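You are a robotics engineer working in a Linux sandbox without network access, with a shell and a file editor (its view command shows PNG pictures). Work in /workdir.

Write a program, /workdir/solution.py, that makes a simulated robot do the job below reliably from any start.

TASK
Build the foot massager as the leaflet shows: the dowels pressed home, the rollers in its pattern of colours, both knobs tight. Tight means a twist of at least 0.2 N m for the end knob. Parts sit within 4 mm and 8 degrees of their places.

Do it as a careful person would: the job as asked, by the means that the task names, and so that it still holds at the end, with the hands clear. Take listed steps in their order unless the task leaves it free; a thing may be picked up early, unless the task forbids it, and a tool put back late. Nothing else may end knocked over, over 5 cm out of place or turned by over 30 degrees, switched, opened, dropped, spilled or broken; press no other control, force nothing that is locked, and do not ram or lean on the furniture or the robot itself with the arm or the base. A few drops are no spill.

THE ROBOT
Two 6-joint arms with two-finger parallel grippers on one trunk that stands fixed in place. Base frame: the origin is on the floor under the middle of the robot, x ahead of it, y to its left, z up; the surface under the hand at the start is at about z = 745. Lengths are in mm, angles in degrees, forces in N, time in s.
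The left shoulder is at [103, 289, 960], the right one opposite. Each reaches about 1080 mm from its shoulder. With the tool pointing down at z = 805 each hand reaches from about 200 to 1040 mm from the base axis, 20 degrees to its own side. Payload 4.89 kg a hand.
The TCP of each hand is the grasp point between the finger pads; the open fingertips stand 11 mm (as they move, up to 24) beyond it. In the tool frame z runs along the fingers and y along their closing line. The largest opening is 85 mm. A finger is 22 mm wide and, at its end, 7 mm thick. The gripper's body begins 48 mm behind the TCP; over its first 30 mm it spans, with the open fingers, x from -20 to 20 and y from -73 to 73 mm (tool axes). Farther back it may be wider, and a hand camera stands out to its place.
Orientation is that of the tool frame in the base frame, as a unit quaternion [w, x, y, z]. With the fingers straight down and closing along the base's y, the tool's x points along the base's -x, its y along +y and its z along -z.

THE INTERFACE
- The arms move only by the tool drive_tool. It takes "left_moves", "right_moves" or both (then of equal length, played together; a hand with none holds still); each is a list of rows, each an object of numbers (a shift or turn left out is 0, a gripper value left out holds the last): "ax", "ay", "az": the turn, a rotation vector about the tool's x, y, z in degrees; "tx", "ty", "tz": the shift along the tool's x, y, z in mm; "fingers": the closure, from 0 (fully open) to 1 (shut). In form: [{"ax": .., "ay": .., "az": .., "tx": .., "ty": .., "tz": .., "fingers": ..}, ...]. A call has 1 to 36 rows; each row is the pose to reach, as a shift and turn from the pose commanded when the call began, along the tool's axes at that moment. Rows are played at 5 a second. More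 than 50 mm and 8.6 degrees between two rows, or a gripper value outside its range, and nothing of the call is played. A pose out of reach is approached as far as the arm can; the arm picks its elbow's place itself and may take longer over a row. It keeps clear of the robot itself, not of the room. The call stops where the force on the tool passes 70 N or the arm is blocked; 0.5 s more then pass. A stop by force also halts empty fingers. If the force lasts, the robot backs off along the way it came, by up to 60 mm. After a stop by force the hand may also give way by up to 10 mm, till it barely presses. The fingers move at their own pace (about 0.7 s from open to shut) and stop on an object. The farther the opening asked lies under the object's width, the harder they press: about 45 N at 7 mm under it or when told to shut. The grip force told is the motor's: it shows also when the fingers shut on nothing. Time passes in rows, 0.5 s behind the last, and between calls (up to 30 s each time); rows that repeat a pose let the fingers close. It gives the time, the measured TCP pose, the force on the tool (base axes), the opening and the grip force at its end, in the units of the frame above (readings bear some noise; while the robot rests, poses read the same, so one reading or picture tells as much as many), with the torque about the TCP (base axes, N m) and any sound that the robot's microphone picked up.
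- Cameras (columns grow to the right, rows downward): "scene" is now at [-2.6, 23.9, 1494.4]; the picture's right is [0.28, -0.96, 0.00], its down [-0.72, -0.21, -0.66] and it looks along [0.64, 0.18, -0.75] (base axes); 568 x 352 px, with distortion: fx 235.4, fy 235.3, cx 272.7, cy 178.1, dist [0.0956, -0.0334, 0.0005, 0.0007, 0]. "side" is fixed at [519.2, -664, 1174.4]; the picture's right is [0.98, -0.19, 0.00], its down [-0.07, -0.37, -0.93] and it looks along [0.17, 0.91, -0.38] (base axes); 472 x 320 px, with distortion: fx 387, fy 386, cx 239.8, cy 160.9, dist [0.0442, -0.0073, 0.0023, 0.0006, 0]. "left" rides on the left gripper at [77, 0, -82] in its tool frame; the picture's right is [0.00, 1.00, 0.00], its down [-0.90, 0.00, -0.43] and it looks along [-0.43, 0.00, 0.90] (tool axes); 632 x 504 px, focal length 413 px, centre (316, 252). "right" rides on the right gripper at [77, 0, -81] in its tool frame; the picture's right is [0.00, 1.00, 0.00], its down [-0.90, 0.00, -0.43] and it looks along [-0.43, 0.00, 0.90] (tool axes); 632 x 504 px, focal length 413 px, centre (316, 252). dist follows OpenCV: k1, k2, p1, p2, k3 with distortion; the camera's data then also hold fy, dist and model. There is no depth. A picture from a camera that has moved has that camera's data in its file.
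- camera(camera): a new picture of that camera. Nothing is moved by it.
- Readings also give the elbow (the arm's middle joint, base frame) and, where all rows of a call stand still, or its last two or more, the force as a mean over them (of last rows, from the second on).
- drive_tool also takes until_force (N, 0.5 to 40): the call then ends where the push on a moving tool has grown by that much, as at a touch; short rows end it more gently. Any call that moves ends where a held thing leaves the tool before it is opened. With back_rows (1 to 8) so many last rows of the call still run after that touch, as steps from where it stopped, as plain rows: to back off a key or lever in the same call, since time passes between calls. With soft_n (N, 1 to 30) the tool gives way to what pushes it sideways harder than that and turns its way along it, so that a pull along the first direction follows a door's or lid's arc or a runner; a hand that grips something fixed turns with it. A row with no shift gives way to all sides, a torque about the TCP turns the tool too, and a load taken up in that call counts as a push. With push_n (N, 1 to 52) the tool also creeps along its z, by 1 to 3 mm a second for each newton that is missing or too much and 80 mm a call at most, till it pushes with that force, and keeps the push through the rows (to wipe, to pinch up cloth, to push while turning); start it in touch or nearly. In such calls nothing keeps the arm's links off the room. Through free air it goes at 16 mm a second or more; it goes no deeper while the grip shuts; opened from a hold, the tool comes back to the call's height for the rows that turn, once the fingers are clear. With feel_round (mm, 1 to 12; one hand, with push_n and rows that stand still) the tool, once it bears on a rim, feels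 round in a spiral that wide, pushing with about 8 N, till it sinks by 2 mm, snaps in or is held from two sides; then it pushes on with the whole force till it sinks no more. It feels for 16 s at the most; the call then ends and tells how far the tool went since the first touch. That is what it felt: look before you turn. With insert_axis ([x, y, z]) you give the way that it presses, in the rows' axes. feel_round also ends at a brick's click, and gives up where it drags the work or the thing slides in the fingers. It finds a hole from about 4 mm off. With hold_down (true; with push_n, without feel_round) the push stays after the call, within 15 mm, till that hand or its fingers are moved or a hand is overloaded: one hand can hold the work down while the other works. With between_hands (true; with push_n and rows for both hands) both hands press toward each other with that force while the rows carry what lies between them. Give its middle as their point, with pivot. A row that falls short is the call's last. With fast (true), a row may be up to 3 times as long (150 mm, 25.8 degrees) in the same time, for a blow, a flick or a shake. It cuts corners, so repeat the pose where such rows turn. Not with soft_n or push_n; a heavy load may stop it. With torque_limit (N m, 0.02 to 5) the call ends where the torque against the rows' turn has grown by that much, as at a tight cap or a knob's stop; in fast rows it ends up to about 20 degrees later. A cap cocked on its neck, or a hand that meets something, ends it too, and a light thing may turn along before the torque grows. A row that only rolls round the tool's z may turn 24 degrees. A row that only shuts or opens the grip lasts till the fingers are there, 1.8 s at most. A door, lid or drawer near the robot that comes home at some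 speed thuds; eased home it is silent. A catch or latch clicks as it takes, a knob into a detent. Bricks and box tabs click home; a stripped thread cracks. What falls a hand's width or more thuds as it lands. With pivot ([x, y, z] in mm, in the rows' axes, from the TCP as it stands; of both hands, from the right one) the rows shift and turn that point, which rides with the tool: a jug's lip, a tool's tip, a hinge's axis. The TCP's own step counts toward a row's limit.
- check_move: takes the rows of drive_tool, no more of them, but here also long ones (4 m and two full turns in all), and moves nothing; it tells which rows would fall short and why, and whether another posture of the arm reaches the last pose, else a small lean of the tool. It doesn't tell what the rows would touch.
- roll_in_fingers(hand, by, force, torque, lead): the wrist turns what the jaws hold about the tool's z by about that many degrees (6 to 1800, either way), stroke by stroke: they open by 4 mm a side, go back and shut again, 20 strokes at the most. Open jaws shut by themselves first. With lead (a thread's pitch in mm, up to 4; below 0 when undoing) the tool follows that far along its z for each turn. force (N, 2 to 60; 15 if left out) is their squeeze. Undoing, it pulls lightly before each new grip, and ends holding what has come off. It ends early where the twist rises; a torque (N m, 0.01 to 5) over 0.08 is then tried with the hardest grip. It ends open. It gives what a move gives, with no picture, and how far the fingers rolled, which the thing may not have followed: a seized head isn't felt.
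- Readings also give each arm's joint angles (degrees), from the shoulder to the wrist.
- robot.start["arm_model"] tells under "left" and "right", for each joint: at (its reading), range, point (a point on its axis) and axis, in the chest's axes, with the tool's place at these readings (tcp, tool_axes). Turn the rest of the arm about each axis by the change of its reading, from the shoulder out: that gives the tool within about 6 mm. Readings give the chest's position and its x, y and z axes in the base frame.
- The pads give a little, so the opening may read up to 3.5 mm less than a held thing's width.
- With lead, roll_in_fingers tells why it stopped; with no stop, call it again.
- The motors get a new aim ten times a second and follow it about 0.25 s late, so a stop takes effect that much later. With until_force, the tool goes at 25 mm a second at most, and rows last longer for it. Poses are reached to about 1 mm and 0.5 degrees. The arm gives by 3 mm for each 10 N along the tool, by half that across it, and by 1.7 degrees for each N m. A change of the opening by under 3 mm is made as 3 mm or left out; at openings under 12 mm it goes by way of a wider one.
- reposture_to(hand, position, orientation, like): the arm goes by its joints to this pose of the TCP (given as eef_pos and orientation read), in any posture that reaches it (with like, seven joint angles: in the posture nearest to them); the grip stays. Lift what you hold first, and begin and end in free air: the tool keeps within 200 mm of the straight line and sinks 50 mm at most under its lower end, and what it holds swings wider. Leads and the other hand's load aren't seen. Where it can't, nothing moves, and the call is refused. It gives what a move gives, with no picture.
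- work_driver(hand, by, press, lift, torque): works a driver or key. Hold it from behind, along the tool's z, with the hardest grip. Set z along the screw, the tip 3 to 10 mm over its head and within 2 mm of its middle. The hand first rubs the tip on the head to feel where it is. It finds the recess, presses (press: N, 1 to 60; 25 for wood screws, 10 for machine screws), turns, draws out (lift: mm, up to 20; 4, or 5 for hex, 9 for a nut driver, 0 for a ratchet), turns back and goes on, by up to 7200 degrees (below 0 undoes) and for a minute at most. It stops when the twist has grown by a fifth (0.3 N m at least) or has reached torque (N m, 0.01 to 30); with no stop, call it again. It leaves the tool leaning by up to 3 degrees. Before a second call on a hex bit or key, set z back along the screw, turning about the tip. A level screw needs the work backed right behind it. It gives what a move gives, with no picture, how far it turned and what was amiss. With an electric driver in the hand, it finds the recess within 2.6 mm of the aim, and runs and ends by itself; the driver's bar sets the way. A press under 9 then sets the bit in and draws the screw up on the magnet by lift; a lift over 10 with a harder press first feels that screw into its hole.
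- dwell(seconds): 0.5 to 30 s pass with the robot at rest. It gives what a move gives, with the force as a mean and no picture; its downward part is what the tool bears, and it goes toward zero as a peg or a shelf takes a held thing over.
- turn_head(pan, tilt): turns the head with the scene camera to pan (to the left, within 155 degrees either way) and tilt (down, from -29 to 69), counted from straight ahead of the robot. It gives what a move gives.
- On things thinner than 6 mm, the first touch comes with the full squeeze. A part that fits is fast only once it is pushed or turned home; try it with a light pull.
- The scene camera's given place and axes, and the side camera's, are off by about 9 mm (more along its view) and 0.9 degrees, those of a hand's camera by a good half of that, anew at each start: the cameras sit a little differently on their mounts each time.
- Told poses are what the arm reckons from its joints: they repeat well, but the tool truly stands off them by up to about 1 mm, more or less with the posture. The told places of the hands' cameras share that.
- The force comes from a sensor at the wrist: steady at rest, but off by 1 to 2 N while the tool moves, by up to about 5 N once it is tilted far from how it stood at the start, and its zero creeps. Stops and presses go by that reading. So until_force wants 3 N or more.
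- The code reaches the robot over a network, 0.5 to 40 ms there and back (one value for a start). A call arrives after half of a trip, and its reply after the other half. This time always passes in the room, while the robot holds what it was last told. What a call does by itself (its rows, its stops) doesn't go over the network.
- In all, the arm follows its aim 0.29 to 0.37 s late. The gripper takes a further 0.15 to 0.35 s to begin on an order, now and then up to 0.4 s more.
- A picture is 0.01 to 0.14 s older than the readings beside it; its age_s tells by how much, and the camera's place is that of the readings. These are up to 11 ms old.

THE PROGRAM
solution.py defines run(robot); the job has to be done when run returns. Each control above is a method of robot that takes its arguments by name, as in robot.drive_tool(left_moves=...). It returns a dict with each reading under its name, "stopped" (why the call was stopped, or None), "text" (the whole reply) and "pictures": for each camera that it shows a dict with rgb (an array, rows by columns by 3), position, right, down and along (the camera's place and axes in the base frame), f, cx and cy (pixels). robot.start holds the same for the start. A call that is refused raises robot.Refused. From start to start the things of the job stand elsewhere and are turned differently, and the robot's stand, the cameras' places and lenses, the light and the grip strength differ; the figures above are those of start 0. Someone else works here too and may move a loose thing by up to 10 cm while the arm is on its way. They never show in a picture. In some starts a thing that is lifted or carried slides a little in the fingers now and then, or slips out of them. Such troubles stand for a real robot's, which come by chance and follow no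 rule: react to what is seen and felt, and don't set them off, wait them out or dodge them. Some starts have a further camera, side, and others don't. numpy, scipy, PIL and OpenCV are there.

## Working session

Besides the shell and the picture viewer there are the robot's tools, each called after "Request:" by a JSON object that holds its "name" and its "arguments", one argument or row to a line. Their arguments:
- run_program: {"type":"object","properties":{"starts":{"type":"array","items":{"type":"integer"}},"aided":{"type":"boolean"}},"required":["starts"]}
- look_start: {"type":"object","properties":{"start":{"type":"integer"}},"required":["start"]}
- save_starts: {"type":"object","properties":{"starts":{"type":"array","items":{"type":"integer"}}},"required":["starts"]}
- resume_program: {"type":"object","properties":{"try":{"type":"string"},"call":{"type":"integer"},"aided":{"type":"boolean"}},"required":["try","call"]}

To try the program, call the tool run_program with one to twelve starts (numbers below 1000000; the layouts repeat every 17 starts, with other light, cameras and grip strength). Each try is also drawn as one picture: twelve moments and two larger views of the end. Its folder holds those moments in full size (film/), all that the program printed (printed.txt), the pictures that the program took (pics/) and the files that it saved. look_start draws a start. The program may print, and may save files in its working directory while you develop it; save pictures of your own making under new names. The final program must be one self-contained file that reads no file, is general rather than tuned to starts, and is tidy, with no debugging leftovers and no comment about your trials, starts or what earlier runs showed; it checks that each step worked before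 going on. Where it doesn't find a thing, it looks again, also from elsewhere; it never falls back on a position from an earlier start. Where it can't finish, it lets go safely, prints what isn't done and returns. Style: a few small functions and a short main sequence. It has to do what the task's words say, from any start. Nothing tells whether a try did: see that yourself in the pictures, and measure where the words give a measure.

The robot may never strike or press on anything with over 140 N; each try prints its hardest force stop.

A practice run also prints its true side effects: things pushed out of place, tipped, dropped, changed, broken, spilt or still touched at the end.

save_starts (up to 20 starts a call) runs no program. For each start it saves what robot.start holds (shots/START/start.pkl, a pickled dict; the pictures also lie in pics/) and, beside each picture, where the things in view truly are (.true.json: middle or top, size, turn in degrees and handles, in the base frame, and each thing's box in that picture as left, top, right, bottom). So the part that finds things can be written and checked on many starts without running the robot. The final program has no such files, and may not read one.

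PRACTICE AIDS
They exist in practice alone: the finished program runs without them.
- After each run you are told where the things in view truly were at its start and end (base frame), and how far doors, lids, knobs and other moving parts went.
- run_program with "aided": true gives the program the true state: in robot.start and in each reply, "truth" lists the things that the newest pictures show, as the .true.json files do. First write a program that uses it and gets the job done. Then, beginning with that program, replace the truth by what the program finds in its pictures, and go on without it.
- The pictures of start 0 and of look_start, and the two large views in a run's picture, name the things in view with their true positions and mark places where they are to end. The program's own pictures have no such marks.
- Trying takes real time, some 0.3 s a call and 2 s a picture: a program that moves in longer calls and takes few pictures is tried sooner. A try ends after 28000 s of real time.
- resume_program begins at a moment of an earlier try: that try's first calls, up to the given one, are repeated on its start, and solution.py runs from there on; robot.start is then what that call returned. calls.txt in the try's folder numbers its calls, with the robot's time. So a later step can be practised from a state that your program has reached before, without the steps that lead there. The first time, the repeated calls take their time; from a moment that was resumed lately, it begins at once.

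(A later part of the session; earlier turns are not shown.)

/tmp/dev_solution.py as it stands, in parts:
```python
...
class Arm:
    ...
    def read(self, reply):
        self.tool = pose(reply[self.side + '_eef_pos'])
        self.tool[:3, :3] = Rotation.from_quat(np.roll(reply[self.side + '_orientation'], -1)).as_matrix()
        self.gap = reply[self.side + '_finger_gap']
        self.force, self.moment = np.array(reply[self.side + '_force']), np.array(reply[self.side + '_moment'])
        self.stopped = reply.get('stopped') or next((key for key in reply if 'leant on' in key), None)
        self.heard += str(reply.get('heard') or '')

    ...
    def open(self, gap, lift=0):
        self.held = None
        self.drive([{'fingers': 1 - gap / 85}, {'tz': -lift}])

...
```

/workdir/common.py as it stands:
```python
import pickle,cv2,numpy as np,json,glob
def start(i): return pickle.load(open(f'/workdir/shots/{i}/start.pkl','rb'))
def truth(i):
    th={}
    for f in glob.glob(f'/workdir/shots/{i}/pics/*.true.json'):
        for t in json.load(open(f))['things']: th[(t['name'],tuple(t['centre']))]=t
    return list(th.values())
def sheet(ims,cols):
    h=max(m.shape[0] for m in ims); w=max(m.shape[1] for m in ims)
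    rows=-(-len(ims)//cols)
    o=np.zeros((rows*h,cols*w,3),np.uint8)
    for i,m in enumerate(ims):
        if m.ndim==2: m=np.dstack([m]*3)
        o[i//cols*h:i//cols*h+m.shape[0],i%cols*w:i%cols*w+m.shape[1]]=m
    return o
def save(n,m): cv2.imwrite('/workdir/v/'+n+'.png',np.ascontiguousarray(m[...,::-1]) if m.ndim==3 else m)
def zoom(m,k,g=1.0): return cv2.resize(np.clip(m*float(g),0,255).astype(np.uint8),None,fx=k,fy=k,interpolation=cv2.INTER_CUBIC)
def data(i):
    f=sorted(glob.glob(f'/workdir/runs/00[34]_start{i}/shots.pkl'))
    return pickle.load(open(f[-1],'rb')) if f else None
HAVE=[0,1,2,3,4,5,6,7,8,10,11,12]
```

View /workdir/runs/057_start309/film.png

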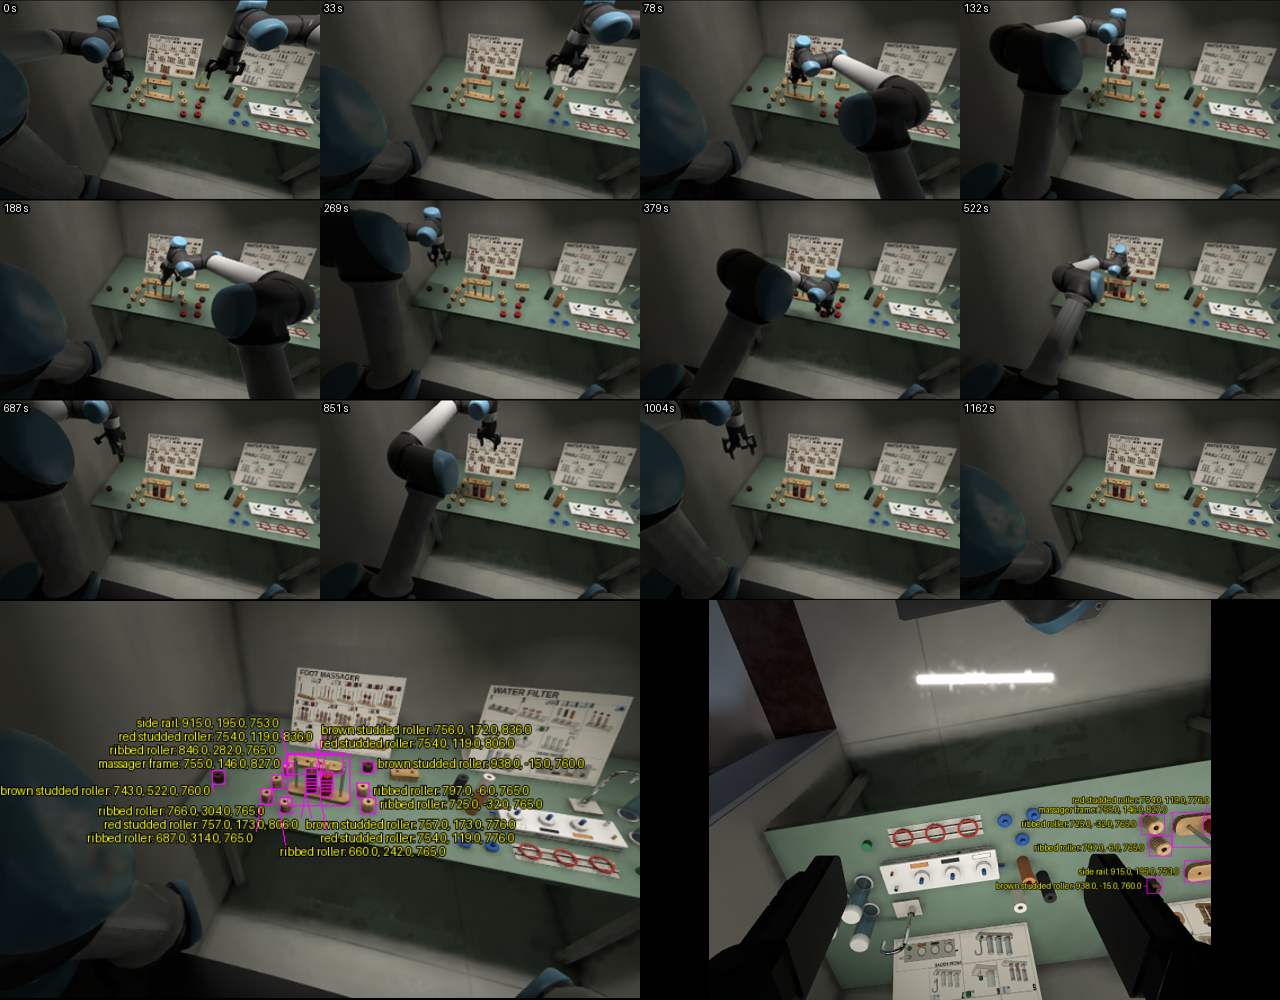

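```bash
cd /workdir; ls runs/057_start309; head -c 1500 runs/057_start309/calls.txt; ls runs/057_start309/pics | head -12
```

```text
calls.txt
film
film.png
pics
printed.txt
solution.py
1 1.1 s turn_head
2 1.1 s camera
3 6.9 s drive_tool
4 9.1 s drive_tool
5 9.2 s camera
6 11.4 s drive_tool
7 11.5 s camera
8 13.7 s drive_tool
9 13.7 s camera
10 15.6 s drive_tool
11 15.6 s camera
12 17.6 s drive_tool
13 17.6 s camera
14 19.6 s drive_tool
15 19.6 s camera
16 27.4 s drive_tool
17 29.3 s drive_tool
18 32.9 s drive_tool
19 33.0 s camera
20 34.9 s drive_tool
21 34.9 s camera
22 37.0 s drive_tool
23 37.0 s camera
24 38.7 s drive_tool
25 38.7 s camera
26 40.6 s drive_tool
27 40.6 s camera
28 42.9 s drive_tool
29 42.9 s camera
30 52.9 s drive_tool
31 53.9 s drive_tool
32 53.9 s camera
33 58.4 s drive_tool
34 60.3 s drive_tool
35 61.5 s drive_tool
36 63.3 s drive_tool
37 66.6 s drive_tool
38 68.0 s drive_tool
39 68.1 s camera
40 69.6 s drive_tool
41 70.6 s drive_tool
42 72.3 s drive_tool
43 77.2 s drive_tool
44 78.2 s drive_tool
45 78.3 s camera
46 79.3 s drive_tool
47 80.4 s drive_tool
48 81.4 s drive_tool
49 82.5 s drive_tool
50 85.5 s drive_tool
51 87.3 s drive_tool
52 89.2 s drive_tool
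53 90.7 s drive_tool
54 91.7 s drive_tool
55 93.6 s drive_tool
56 93.6 s camera
57 99.4 s drive_tool
58 103.8 s drive_tool
59 105.0 s drive_tool
60 107.4 s drive_tool
61 108.5 s drive_tool
62 109.5 s drive_tool
63 110.5 s drive_tool
64 111.6 s drive_tool
65 112.6 s drive_tool
66 113.7 s drive_tool
67 114.7 s drive_tool
68 115.8 s drive_tool
69 116.8 s drive_tool
70 117.8 s drive_tool
71 118.9 s drive_tool
72 119.9 s drive_tool
73 121.0 s drive_tool
74 122.0 s drive_tool
75 123.0 s d000_left.json
000_left.png
000_right.json
000_right.png
000_scene.json
000_scene.png
000_side.json
000_side.png
002_scene.json
002_scene.png
006_left.json
006_left.png
```

```bash
cd /workdir
cat t83.py; cat dev.py; cat same.py; ls runs/057_start309/pics/*.png | xargs -n1 basename | tr '\n' ' '; cat runs/057_start309/pics/006_left.json
```

```text
# first surveys of recorded runs with the current code: pictures are taken from the record, wherever they were taken
from dev import *
import dev,os
from collections import Counter
def first_survey(run):
    r=Replay(run); b=Bench(r); sc=r.start['pictures']['scene']
    class R:
        start=r.start
        def turn_head(s,**k): pass
        def camera(s,camera): return {'pictures':{camera:s.d}}
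    b.robot=R(); b.robot.d=sc; b.get_bearings(); T0=b.table.copy()
    looks=[n for n,c in enumerate(r.calls) if c[0]=='camera' and c[1]['camera']!='scene']
    def sweep():
        V={}; it=iter(looks)
        for a in b.arms:
            V[a]=[]
        for n in looks[:12]:
            side=r.calls[n][1]['camera']; a=b.arms[side=='right']
            if side=='left' and V[b.arms[1]] or len(V[a])==6: break
            a.read(r.reply(n-1)); a.robot=R(); a.robot.d=r.reply(n)['pictures'][side]; V[a].append(a.look())
        return V
    b.sweep=sweep; out=[]
    dev.say=lambda *a: out.append(a[5] if 'calib' in a[0] else [round(float(x[1]),2) for x in a[1]])
    of=dev.find_table
    def ft(*a): x=of(*a); out.append(round(x[1])); return x
    dev.find_table=ft
    try: b.survey('dowel'); res=''.join(f'{k[:3]}{v} ' for k,v in sorted(Counter(p.kind for p in b.parts).items()))
    except Setback as e: res=str(e)
    dev.find_table=of
    print(run,show(inverse(T0)@b.table)[[0,1,5]],show(b.table)[[0,1,5]],str(out).replace('np.float64',''),res,flush=True)
    return b
if __name__=='__main__':
    for run in sys.argv[1:]:
        if os.path.exists(f'runs/{run}/calls.pkl'): first_survey(run)
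from common import *
import sys,time
for f in sorted(glob.glob('/workdir/src/*.py')): exec(compile(open(f).read(),f,'exec'))
np.set_printoptions(suppress=True,precision=2,linewidth=220)
def overlay(pic,items,k=2,g=1.4):
    im=zoom(pic.data['rgb'],k,g); im[cv2.resize(pic.shown,None,fx=k,fy=k,interpolation=0)==0]//=2
    for T,outl in items:
        for b,c in outl:
            e=trace(pic,inverse(pic.pose)@T,b,c,2)
            h=cv2.convexHull(((pic.project(carry(T,b))+.5)*k*16).astype('i4')); cv2.polylines(im,[h],True,(255,255,0),1,cv2.LINE_AA,4)
            for u in e.pixels: cv2.circle(im,tuple(((u+.5)*k).astype(int)),1,(255,0,255),-1)
    return im
def say(*a): print(*a)
def show(T): return np.r_[T[:3, 3], Rotation.from_matrix(T[:3, :3]).as_rotvec(degrees=True)].round(1)
def true_frame(T): return None
class Replay:
    class Refused(Exception): pass
    class End(BaseException): pass
    def __init__(s,run):
        s.start,s.calls=pickle.load(open(f'/workdir/runs/{run}/calls.pkl','rb')); s.n=0; s.truth=None
    def reply(s,n):
        o=dict(s.calls[n][2])
        if o.get('pictures'): o['pictures']={k:dict(p,rgb=cv2.imdecode(p['rgb'],1)) for k,p in o['pictures'].items()}
        return o
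    def __getattr__(s,name):
        def call(**kw):
            if s.n>=len(s.calls) or s.calls[s.n][0]!=name: raise s.End(f'diverged at {s.n}')
            s.n+=1; o=s.reply(s.n-1); s.truth=o.get('truth') or s.truth; s.t=o.get('t',0); return o
        return call
# same.py RUN: the current src against a recorded run; reports the first call whose arguments differ
import dev,sys,glob,numpy as np
g={'say':lambda *a:None,'show':dev.show,'true_frame':lambda T:None,'print':lambda *a:None}
exec(''.join(open(f).read() for f in sorted(glob.glob('/workdir/src/*.py'))),g)
def diff(a,b):
    if isinstance(a,dict): return max([diff(a[k],b[k]) for k in a]+[0]) if set(a)==set(b) else 99
    if isinstance(a,list): return max([diff(x,y) for x,y in zip(a,b)]+[0]) if len(a)==len(b) else 99
    return (a!=b)*99 if isinstance(a,str) else abs(a-b)
class R(dev.Replay):
    def __getattr__(s,name):
        f=dev.Replay.__getattr__(s,name)
        def call(**kw):
            if s.n<len(s.calls) and (d:=diff(kw,s.calls[s.n][1]))>.02: raise s.End(f'differs at {s.n} by {d}')
            return f(**kw)
        return call
for run in sys.argv[1:]:
    r=R(run); r.t=0
    try: g['run'](r); print(run,'same',r.n,len(r.calls),flush=True)
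    except R.End as e: print(run,e,len(r.calls),flush=True)
000_left.png 000_right.png 000_scene.png 000_side.png 002_scene.png 006_left.png 008_left.png 011_left.png 013_left.png 015_left.png 018_left.png 024_right.png 026_right.png 028_right.png 031_right.png 033_right.png 035_right.png 039_right.png 048_right.png 056_right.png 069_right.png 096_left.png 098_left.png 101_left.png 120_right.png 128_right.png 135_right.png 149_right.png 174_left.png 177_left.png 179_left.png 196_left.png 204_left.png 206_left.png 208_left.png 210_left.png 212_left.png 214_left.png 219_right.png 221_right.png 223_right.png 225_right.png 227_right.png 229_right.png 232_right.png 238_left.png 244_left.png 254_left.png 257_left.png 264_left.png 275_left.png 278_left.png 284_left.png 293_left.png 296_left.png 303_left.png 314_left.png 319_right.png 325_right.png 334_right.png 338_left.png 345_left.png 347_left.png 349_left.png 351_left.png 353_left.png 355_left.png 360_right.png 362_right.png 364_right.png 366_right.png 368_right.png 370_right.png 372_right.png 377_left.png 384_left.png 386_left.png 388_left.png 390_left.png 392_left.png 394_left.png 399_right.png 401_right.png 403_right.png 405_right.png 407_right.png 409_right.png 411_right.png 417_left.png 423_left.png 434_left.png 436_left.png 439_left.png 441_left.png 443_left.png 445_left.png 447_left.png 451_right.png 453_right.png 455_right.png 457_right.png 459_right.png 461_right.png 463_right.png 468_left.png 470_left.png 472_left.png 474_left.png 476_left.png 478_left.png 482_right.png 484_right.png 486_right.png 489_right.png 491_right.png 493_right.png 495_right.png 498_left.png 500_left.png 502_left.png 504_left.png 506_left.png 508_left.png 513_right.png 515_right.png 517_right.png 519_right.png 521_right.png 523_right.png 525_right.png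 529_left.png 531_left.png 533_left.png 536_left.png 538_left.png 540_left.png 544_right.png 546_right.png 548_right.png 550_right.png 552_right.png 554_right.png 556_right.png 561_left.png 563_left.png 565_left.png 567_left.png 569_left.png 571_left.png 575_right.png 577_right.png 579_right.png 581_right.png 583_right.png 585_right.png 587_right.png 591_left.png 593_left.png 595_left.png 597_left.png 599_left.png 601_left.png 604_right.png 606_right.png 608_right.png 610_right.png 612_right.png 614_right.png 616_right.png 621_left.png 623_left.png 625_left.png 627_left.png 629_left.png 631_left.png 635_right.png 637_right.png 639_right.png 641_right.png 643_right.png 645_right.png 647_right.png 650_left.png 653_left.png 655_left.png 657_left.png 659_left.png 661_left.png 665_right.png 667_right.png 669_right.png 671_right.png 673_right.png 675_right.png 677_right.png 681_left.png 684_left.png 686_left.png 688_left.png 690_left.png 692_left.png 696_right.png 698_right.png 700_right.png 702_right.png 704_right.png 706_right.png 708_right.png {"position": [579.3, 351.0, 1151.7], "right": [-0.7095, 0.7048, -0.001], "down": [0.5942, 0.599, 0.5368], "along": [0.3789, 0.3802, -0.8437], "f": 413.3, "cx": 316.0, "cy": 252.0, "age_s": 0.031}
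```

Request:
{"name": "save_starts", "arguments": {
  "starts": [306,309,310,311]
}}

```text
shots/306: start.pkl, pics/000_scene.true.json, pics/000_right.true.json, pics/000_left.true.json, pics/000_side.true.json
shots/309: start.pkl, pics/000_scene.true.json, pics/000_right.true.json, pics/000_left.true.json, pics/000_side.true.json
shots/310: start.pkl, pics/000_scene.true.json, pics/000_right.true.json, pics/000_left.true.json, pics/000_side.true.json
shots/311: start.pkl, pics/000_scene.true.json, pics/000_right.true.json, pics/000_left.true.json, pics/000_side.true.json
```

View /workdir/runs/057_start310/film.png

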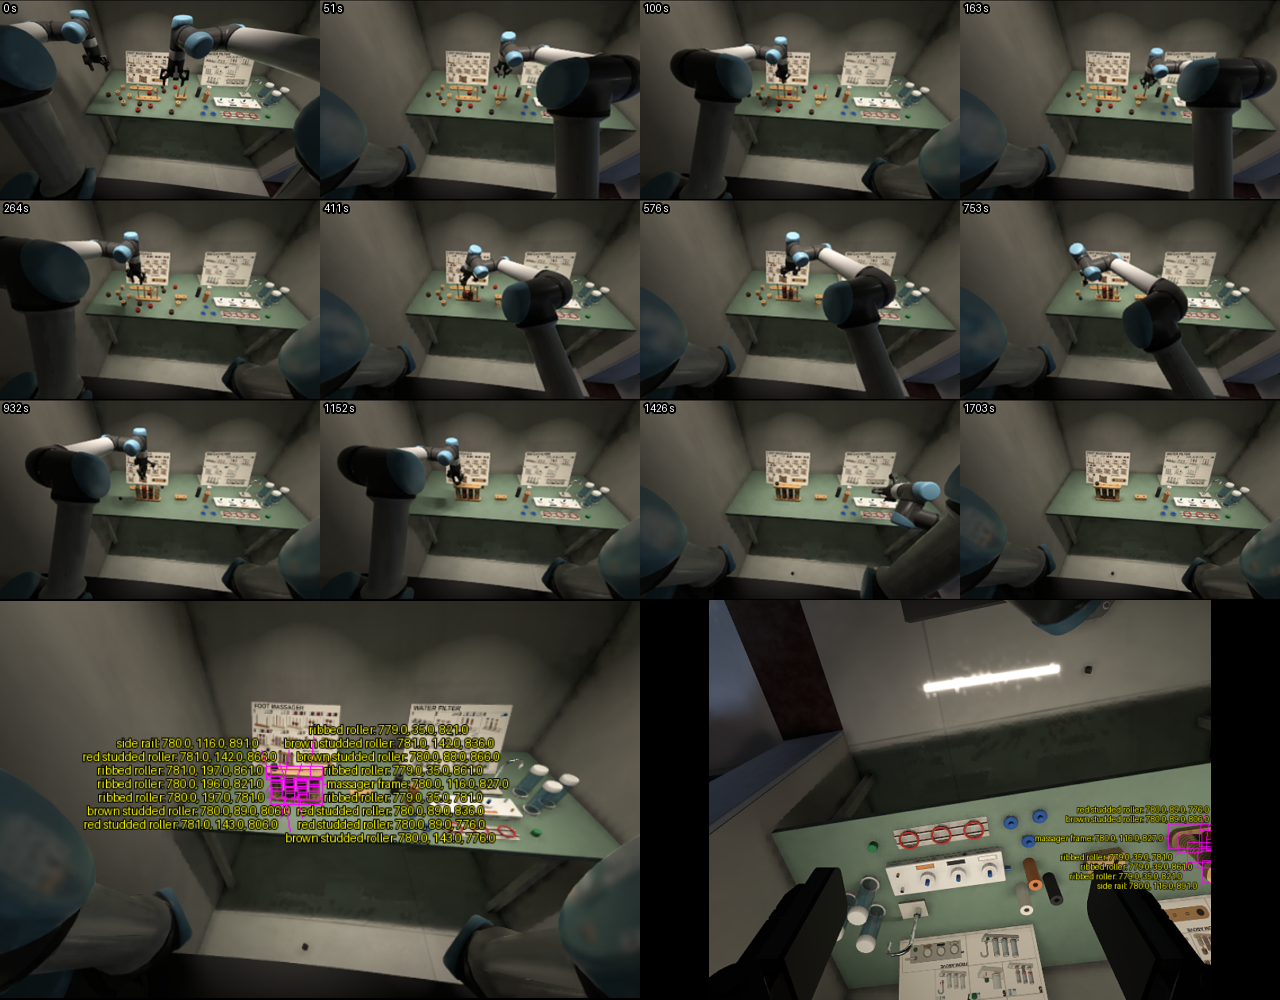

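```bash
cd /workdir && cat common.py; cat t91.py; cat why.py; cat mkstate.py; cat cont.py; cat mk.sh
```

```text
import pickle,cv2,numpy as np,json,glob
def start(i): return pickle.load(open(f'/workdir/shots/{i}/start.pkl','rb'))
def truth(i):
    th={}
    for f in glob.glob(f'/workdir/shots/{i}/pics/*.true.json'):
        for t in json.load(open(f))['things']: th[(t['name'],tuple(t['centre']))]=t
    return list(th.values())
def sheet(ims,cols):
    h=max(m.shape[0] for m in ims); w=max(m.shape[1] for m in ims)
    rows=-(-len(ims)//cols)
    o=np.zeros((rows*h,cols*w,3),np.uint8)
    for i,m in enumerate(ims):
        if m.ndim==2: m=np.dstack([m]*3)
        o[i//cols*h:i//cols*h+m.shape[0],i%cols*w:i%cols*w+m.shape[1]]=m
    return o
def save(n,m): cv2.imwrite('/workdir/v/'+n+'.png',np.ascontiguousarray(m[...,::-1]) if m.ndim==3 else m)
def zoom(m,k,g=1.0): return cv2.resize(np.clip(m*float(g),0,255).astype(np.uint8),None,fx=k,fy=k,interpolation=cv2.INTER_CUBIC)
def data(i):
    f=sorted(glob.glob(f'/workdir/runs/00[34]_start{i}/shots.pkl'))
    return pickle.load(open(f[-1],'rb')) if f else None
HAVE=[0,1,2,3,4,5,6,7,8,10,11,12]
# t91.py RUN n...: hand pictures of calls
from dev import *
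r=Replay(sys.argv[1]); ims=[]
for n in map(int,sys.argv[2:]):
    while r.calls[n-1][0]!='camera': n-=1
    (k,d),=r.reply(n-1)['pictures'].items(); c=zoom(d['rgb'],1,1.4); cv2.putText(c,str(n),(2,14),0,.5,(255,255,0)); ims.append(c)
save('a',sheet(ims,2))
# why.py RUN N kind: bench of a recorded run (its own code) at call N; top view + per-hold limits
import sys,pickle,numpy as np,dev,cv2
from common import *
def bench_at(run,nmax):
    src=open(f'/workdir/runs/{run}/solution.py').read().split('# ---- dev logging')[0]
    g={'say':lambda *a:None,'show':dev.show,'true_frame':lambda T:None,'print':lambda *a:None}; exec(src,g)
    r=dev.Replay(run); r.calls=r.calls[:nmax]; r.t=0; B=[]; oi=g['Bench'].__init__
    def init(s,*a): B.append(s); oi(s,*a)
    g['Bench'].__init__=init
    try: g['run'](r)
    except dev.Replay.End as e: pass
    return g,r,B[0]
def top(b,centre,half=200,k=2):
    im=np.full((2*half*k,2*half*k,3),255,np.uint8); P=lambda x,y:(int((centre[1]-y+half)*k),int((centre[0]-x+half)*k))
    for x,y,r,t in sorted(b.posts().tolist(),key=lambda p:p[3]):
        v=int(np.clip(230-(t-745)*1.2,0,255)); cv2.circle(im,P(x,y),int(r*k),(v,v,255),-1)
    for p in b.parts:
        cv2.polylines(im,[cv2.convexHull(np.array([P(*q[:2]) for q in dev.carry(p.pose,p.body(0))]))],True,(255,0,0),1)
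    return im
if __name__=='__main__':
    g,r,b=bench_at(sys.argv[1],int(sys.argv[2]))
    for p in b.parts: print(p.kind,p.fallen,p.place,round(g['yaw_of'](p.pose)),round(p.share,2))
    part=[p for p in b.parts if p.kind==sys.argv[3]][0]
    best=min(b.map.pictures,key=lambda p:np.linalg.norm(p.project(part.place)-(316,170)))
    save('a',sheet([top(b,part.place,125),dev.overlay(best,[(part.pose,part.outlines)],1)],2))
# mkstate.py RUN NMAX: state_lit.py with the bench's state by call NMAX
import pickle,numpy as np,dev,sys,os
def bench_at(run,nmax):
    src=open(f'/workdir/runs/{run}/solution.py').read().split('# ---- dev logging')[0]
    g={'say':lambda *a:None,'show':dev.show,'true_frame':lambda T:None,'print':lambda *a:None}; exec(src,g)
    r=dev.Replay(run); r.calls=r.calls[:nmax]; r.t=0; B=[]; oi=g['Bench'].__init__
    def init(s,*a): B.append(s); oi(s,*a)
    g['Bench'].__init__=init
    try: g['run'](r)
    except dev.Replay.End as e: print(e)
    return r,B[0]
if __name__=='__main__':
    r,b=bench_at(sys.argv[1],int(sys.argv[2]))
    st=dict(arm_model={k:{'point':np.array(v['point']).tolist()} for k,v in r.start['arm_model'].items()},chest=list(r.start['chest position']),
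        mounts={a.side:a.mount.tolist() for a in b.arms},frame=b.frame.pose.tolist(),table=b.table.tolist(),middle=float(b.middle),done=len(b.fitted))
    open(sys.argv[3] if len(sys.argv)>3 else '/workdir/state_lit.py','w').write('\nSTATE = '+repr(st)+'\n')

def begin(robot):
    robot.start = dict(robot.start, arm_model=STATE['arm_model'], pictures={s: robot.camera(camera=s)['pictures'][s] for s in ('left', 'right', 'scene')})
    robot.start['chest position'] = STATE['chest']
    bench = Bench(robot); bench.table[:], bench.middle = STATE['table'], STATE['middle']
    for arm in bench.arms: arm.mount, arm.mount_error = np.array(STATE['mounts'][arm.side]), 1.5
    bench.strangers, bench.fitted, bench.surveys = np.zeros((0, 4)), STEPS[:STATE['done']], 1
    clear_hands(bench)
    return bench
def run(robot):
    bench = begin(robot)
    last = max(n for n, step in enumerate(STEPS) if step.kind == STEPS[STATE['done']].kind)
    print(all(do_step(bench, step) for step in STEPS[STATE['done']:last + 1]))
    leave(bench)
#!/bin/sh
# mk.sh [extra files]: builds solution.py
cd /workdir && cat src/*.py "$@" > solution.py && python3 -c "import ast;ast.parse(open('/workdir/solution.py').read())" && wc -l solution.py
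```

```bash
cd /workdir && for s in 310 311; do ls runs/057_start$s/pics/*.png | xargs -n1 basename | sed 's/.png//' | tr '\n' ' ' | cut -c900-2600; echo; echo; done; grep -n camera runs/057_start310/calls.txt | sed -n '105,150p' | cut -d: -f2 | tr '\n' ';'; echo; grep -n camera runs/057_start311/calls.txt | sed -n '135,190p' | cut -d: -f2 | tr '\n' ';'
```

```text
t 522_left 531_left 534_left 541_left 552_left 554_left 556_left 558_left 586_left 592_left 594_left 596_left 609_left 612_left 618_left 627_left 678_left 682_right 695_left 701_left 711_left 714_left 716_left 718_left 720_left 722_left 724_left 728_right 730_right 732_right 734_right 736_right 738_right 740_right 745_left 747_left 749_left 751_left 753_left 755_left 758_right 760_right 762_right 764_right 766_right 768_right 770_right 774_left 776_left 778_left 780_left 782_left 784_left 789_right 791_right 793_right 795_right 797_right 799_right 801_right 804_left 806_left 808_left 810_left 812_left 814_left 818_right 820_right 822_right 824_right 826_right 828_right 830_right 834_right 837_right 839_right 843_left 845_left 847_left 849_left 851_left 853_left 857_right 859_right 861_right 863_right 865_right 867_right 869_right 874_left 876_left 878_left 880_left 882_left 884_left 888_right 890_right 892_right 894_right 896_right 898_right 900_right 903_left 905_left 907_left 909_left 911_left 913_left 916_right 918_right 920_right 922_right 924_right 926_right 929_right 933_left 935_left 937_left 939_left 941_left 943_left 947_right 949_right 951_right 953_right 955_right 957_right 959_right 962_left 964_left 966_left 968_left 970_left 972_left 977_right 979_right 981_right 983_right 985_right 987_right 989_right 


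 1137_right 1139_right 1141_right 115_left 124_left 131_left 142_left 162_left 164_left 166_left 184_left 190_left 199_left 203_left 212_left 214_left 216_left 218_left 220_left 222_left 226_right 228_right 230_right 232_right 234_right 236_right 239_right 243_left 250_left 259_left 262_left 270_left 272_left 274_left 276_left 278_left 280_left 284_right 286_right 288_right 290_right 292_right 294_right 296_right 300_right 306_right 318_right 323_left 330_left 338_left 342_left 348_left 360_left 363_left 376_left 389_left 395_left 405_left 409_left 421_left 424_left 427_left 429_left 431_left 433_left 435_left 437_left 439_left 442_right 444_right 446_right 448_right 450_right 452_right 455_right 458_right 472_left 478_left 489_left 494_right 500_right 509_right 514_left 521_left 530_left 533_left 539_left 548_left 551_left 557_left 565_left 569_left 575_left 583_left 586_left 592_left 600_left 607_left 611_right 617_right 629_right 633_left 635_left 637_left 665_left 671_left 673_left 675_left 677_left 688_left 692_left 704_left 710_left 719_left 769_left 772_left 783_left 785_left 787_left 789_left 791_left 793_left 795_left 797_left 799_left 801_left 803_left 806_right 808_right 810_right 812_right 814_right 816_right 818_right 822_left 824_left 826_left 828_left 830_left 832_left 834_left 836_left 838_left 840_left 842_left 845_right 847_right 849_right 851_right 853_right 855_right 857_right 860_left 862_left 864_left 866_left 868_left 870_left 872_left 874_left 876_left 878_left 880_left 884_right 886_right 888_right 890_right 892_right 894_right 896_right 899_right 903_right 905_right 908_left 910_left 912_left 914_left 916_left 918_left 921_right 923_right 925_righ


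554 993.8 s camera;557 999.0 s camera;563 1010.1 s camera;572 1022.7 s camera;620 1154.7 s camera;624 1170.7 s camera;637 1201.0 s camera;643 1212.1 s camera;652 1224.8 s camera;655 1233.4 s camera;657 1235.1 s camera;659 1236.9 s camera;661 1238.8 s camera;663 1240.8 s camera;665 1242.5 s camera;669 1256.0 s camera;671 1258.0 s camera;673 1260.1 s camera;675 1261.8 s camera;677 1263.7 s camera;679 1265.5 s camera;681 1274.5 s camera;685 1283.8 s camera;687 1286.7 s camera;689 1288.8 s camera;691 1290.6 s camera;693 1292.5 s camera;695 1294.8 s camera;698 1302.1 s camera;700 1304.2 s camera;702 1306.2 s camera;704 1307.9 s camera;706 1309.8 s camera;708 1311.9 s camera;710 1318.7 s camera;714 1332.9 s camera;716 1335.2 s camera;718 1337.3 s camera;720 1339.1 s camera;722 1341.1 s camera;724 1343.0 s camera;728 1356.3 s camera;730 1358.4 s camera;732 1360.5 s camera;734 1362.1 s camera;736 1364.2 s camera;
724 1375.7 s camera;726 1377.9 s camera;728 1379.9 s camera;730 1381.9 s camera;732 1384.7 s camera;734 1387.5 s camera;736 1389.1 s camera;738 1390.5 s camera;740 1392.1 s camera;742 1393.7 s camera;745 1401.8 s camera;747 1404.0 s camera;749 1406.0 s camera;751 1408.0 s camera;753 1410.0 s camera;755 1412.4 s camera;757 1421.7 s camera;760 1430.4 s camera;762 1432.4 s camera;764 1434.4 s camera;766 1436.4 s camera;768 1438.6 s camera;770 1441.0 s camera;772 1443.5 s camera;774 1445.1 s camera;776 1446.7 s camera;778 1448.3 s camera;780 1449.9 s camera;783 1458.3 s camera;785 1460.5 s camera;787 1462.7 s camera;789 1464.2 s camera;791 1466.5 s camera;793 1468.7 s camera;795 1476.9 s camera;798 1485.6 s camera;800 1487.4 s camera;802 1489.4 s camera;804 1491.4 s camera;806 1493.6 s camera;808 1495.5 s camera;810 1498.3 s camera;812 1499.9 s camera;814 1501.5 s camera;816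 1503.1 s camera;818 1504.5 s camera;821 1513.0 s camera;823 1515.2 s camera;825 1517.2 s camera;827 1519.0 s camera;829 1521.0 s camera;831 1523.0 s camera;833 1529.7 s camera;836 1539.6 s camera;840 1550.5 s camera;842 1556.3 s camera;
```

```bash
cd /workdir && cat > pv.py <<'EOF'
# pv.py RUN n..: pictures of a run folder by file number
from common import *
import sys
ims=[]
for n in sys.argv[2:]:
    f=glob.glob(f'runs/{sys.argv[1]}/pics/{int(n):03d}_*.png')[0]
    c=zoom(cv2.imread(f)[...,::-1],.67,1.5); cv2.putText(c,n,(2,14),0,.5,(255,255,0)); ims.append(c)
save('a',sheet(ims,3))
EOF
python3 pv.py 057_start310 609 612 618 627 678 682 695 701 711; sed -n '618,655p' runs/057_start310/calls.txt | tr '\n' ';'; cp v/a.png v/b.png; python3 pv.py 057_start311 688 692 704 710 719 769 772 783 785; sed -n '700,726p' runs/057_start311/calls.txt | tr '\n' ';'
```

```text
618 1152.8 s drive_tool;619 1154.6 s drive_tool;620 1154.7 s camera;621 1163.7 s drive_tool;622 1169.1 s drive_tool;623 1170.7 s drive_tool;624 1170.7 s camera;625 1175.2 s drive_tool;626 1176.8 s drive_tool;627 1178.0 s drive_tool;628 1179.9 s drive_tool;629 1182.1 s drive_tool;630 1183.9 s drive_tool;631 1186.5 s drive_tool;632 1187.9 s drive_tool;633 1190.0 s drive_tool;634 1194.4 s drive_tool;635 1199.4 s drive_tool;636 1201.0 s drive_tool;637 1201.0 s camera;638 1205.5 s drive_tool;639 1207.3 s drive_tool;640 1208.6 s drive_tool;641 1210.4 s drive_tool;642 1212.1 s drive_tool;643 1212.1 s camera;644 1213.3 s drive_tool;645 1214.3 s drive_tool;646 1215.3 s drive_tool;647 1217.7 s drive_tool;648 1220.5 s drive_tool;649 1222.4 s drive_tool;650 1223.6 s drive_tool;651 1224.8 s drive_tool;652 1224.8 s camera;653 1226.5 s drive_tool;654 1233.4 s drive_tool;655 1233.4 s camera;700 1326.0 s drive_tool;701 1327.5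 s drive_tool;702 1328.7 s drive_tool;703 1330.4 s drive_tool;704 1332.3 s drive_tool;705 1335.8 s drive_tool;706 1337.3 s drive_tool;707 1338.7 s drive_tool;708 1340.7 s drive_tool;709 1340.7 s camera;710 1349.2 s drive_tool;711 1350.9 s drive_tool;712 1350.9 s camera;713 1355.5 s drive_tool;714 1357.2 s drive_tool;715 1358.5 s drive_tool;716 1360.4 s drive_tool;717 1365.0 s drive_tool;718 1366.8 s drive_tool;719 1368.3 s drive_tool;720 1370.2 s drive_tool;721 1372.9 s drive_tool;722 1372.9 s camera;723 1375.7 s drive_tool;724 1375.7 s camera;725 1377.9 s drive_tool;726 1377.9 s camera;
```

View /workdir/v/b.png

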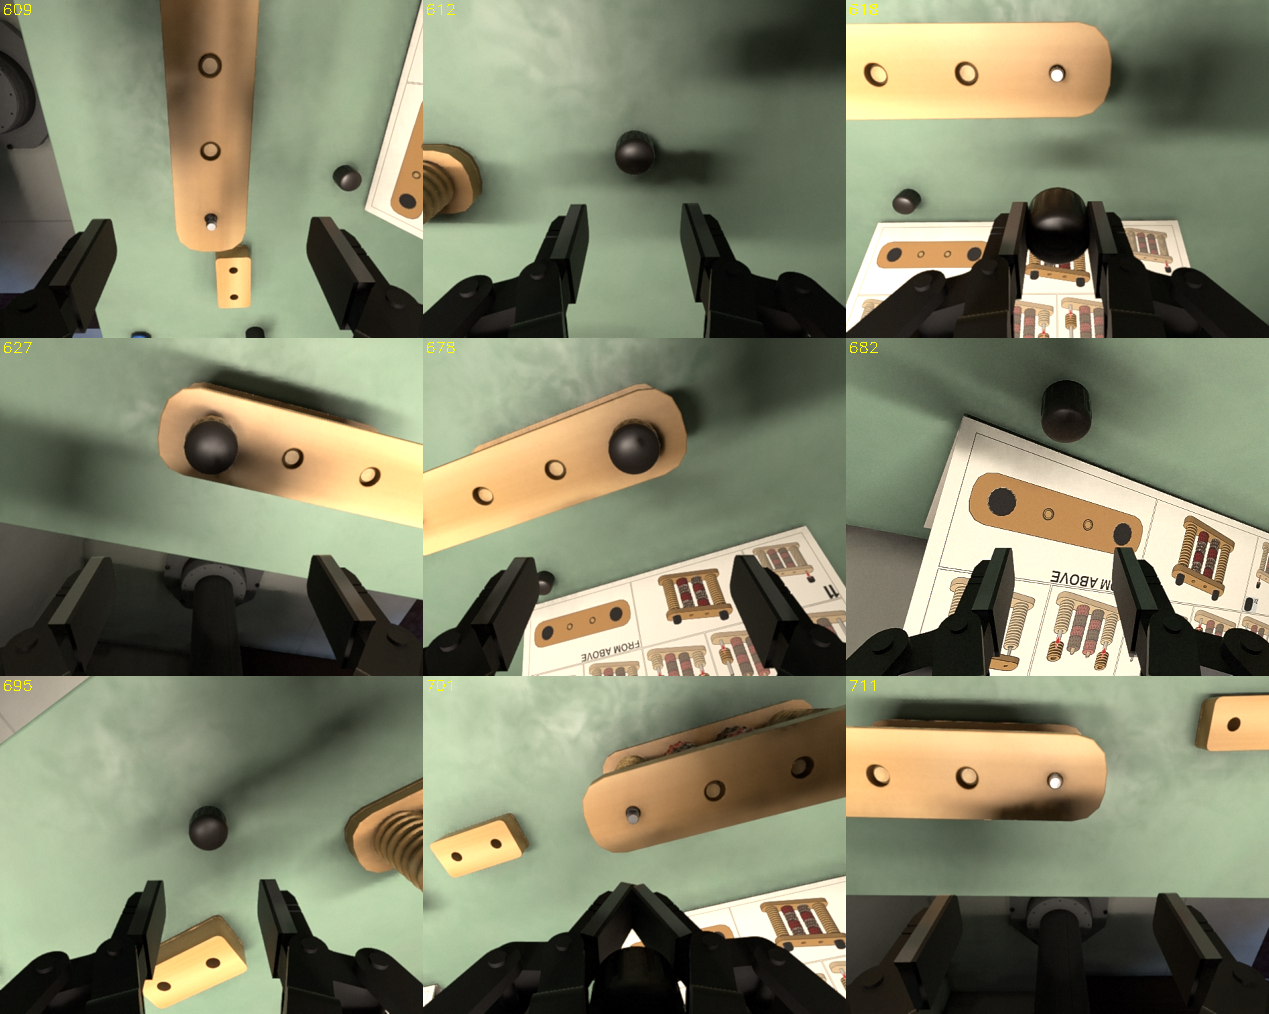

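View /workdir/v/a.png

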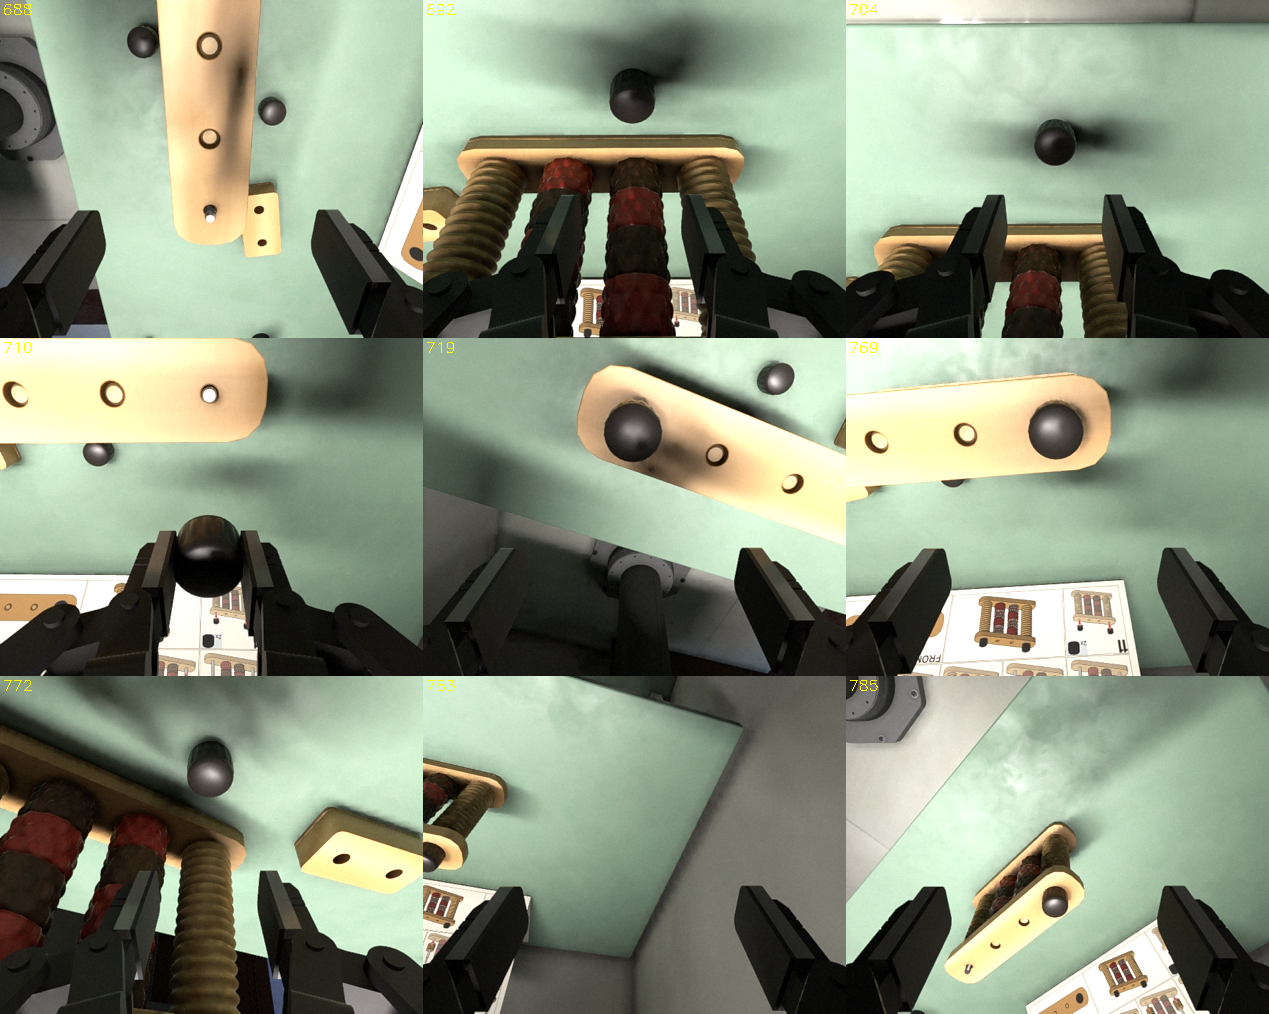

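```bash
cd /workdir && python3 - <<'EOF'
from common import *
ims=[zoom(cv2.imread(f'runs/057_start310/pics/{n}.png')[...,::-1],1,g) for n,g in (('695_left',2),('701_left',3),('618_left',3),('682_right',2))]
save('a',sheet(ims,2))
for n in '695_left','701_left','682_right': print(open(f'runs/057_start310/pics/{n}.json').read())
EOF
./mk.sh devlog.py
```

```text
{"position": [639.3, -46.5, 944.0], "right": [0.4983, 0.867, 0.0045], "down": [0.7805, -0.4509, 0.433], "along": [0.3774, -0.2122, -0.9014], "f": 413.3, "cx": 316.0, "cy": 252.0, "age_s": 0.036}
{"position": [725.2, 51.0, 1066.8], "right": [0.2716, 0.9624, -0.0008], "down": [0.8689, -0.2448, 0.4302], "along": [0.4137, -0.1174, -0.9027], "f": 413.3, "cx": 316.0, "cy": 252.0, "age_s": 0.026}
{"position": [854.8, -65.4, 884.1], "right": [-0.5005, 0.8658, -0.0004], "down": [0.4236, 0.2452, 0.872], "along": [0.755, 0.4362, -0.4895], "f": 413.3, "cx": 316.0, "cy": 252.0, "age_s": 0.025}
1486 solution.py
```

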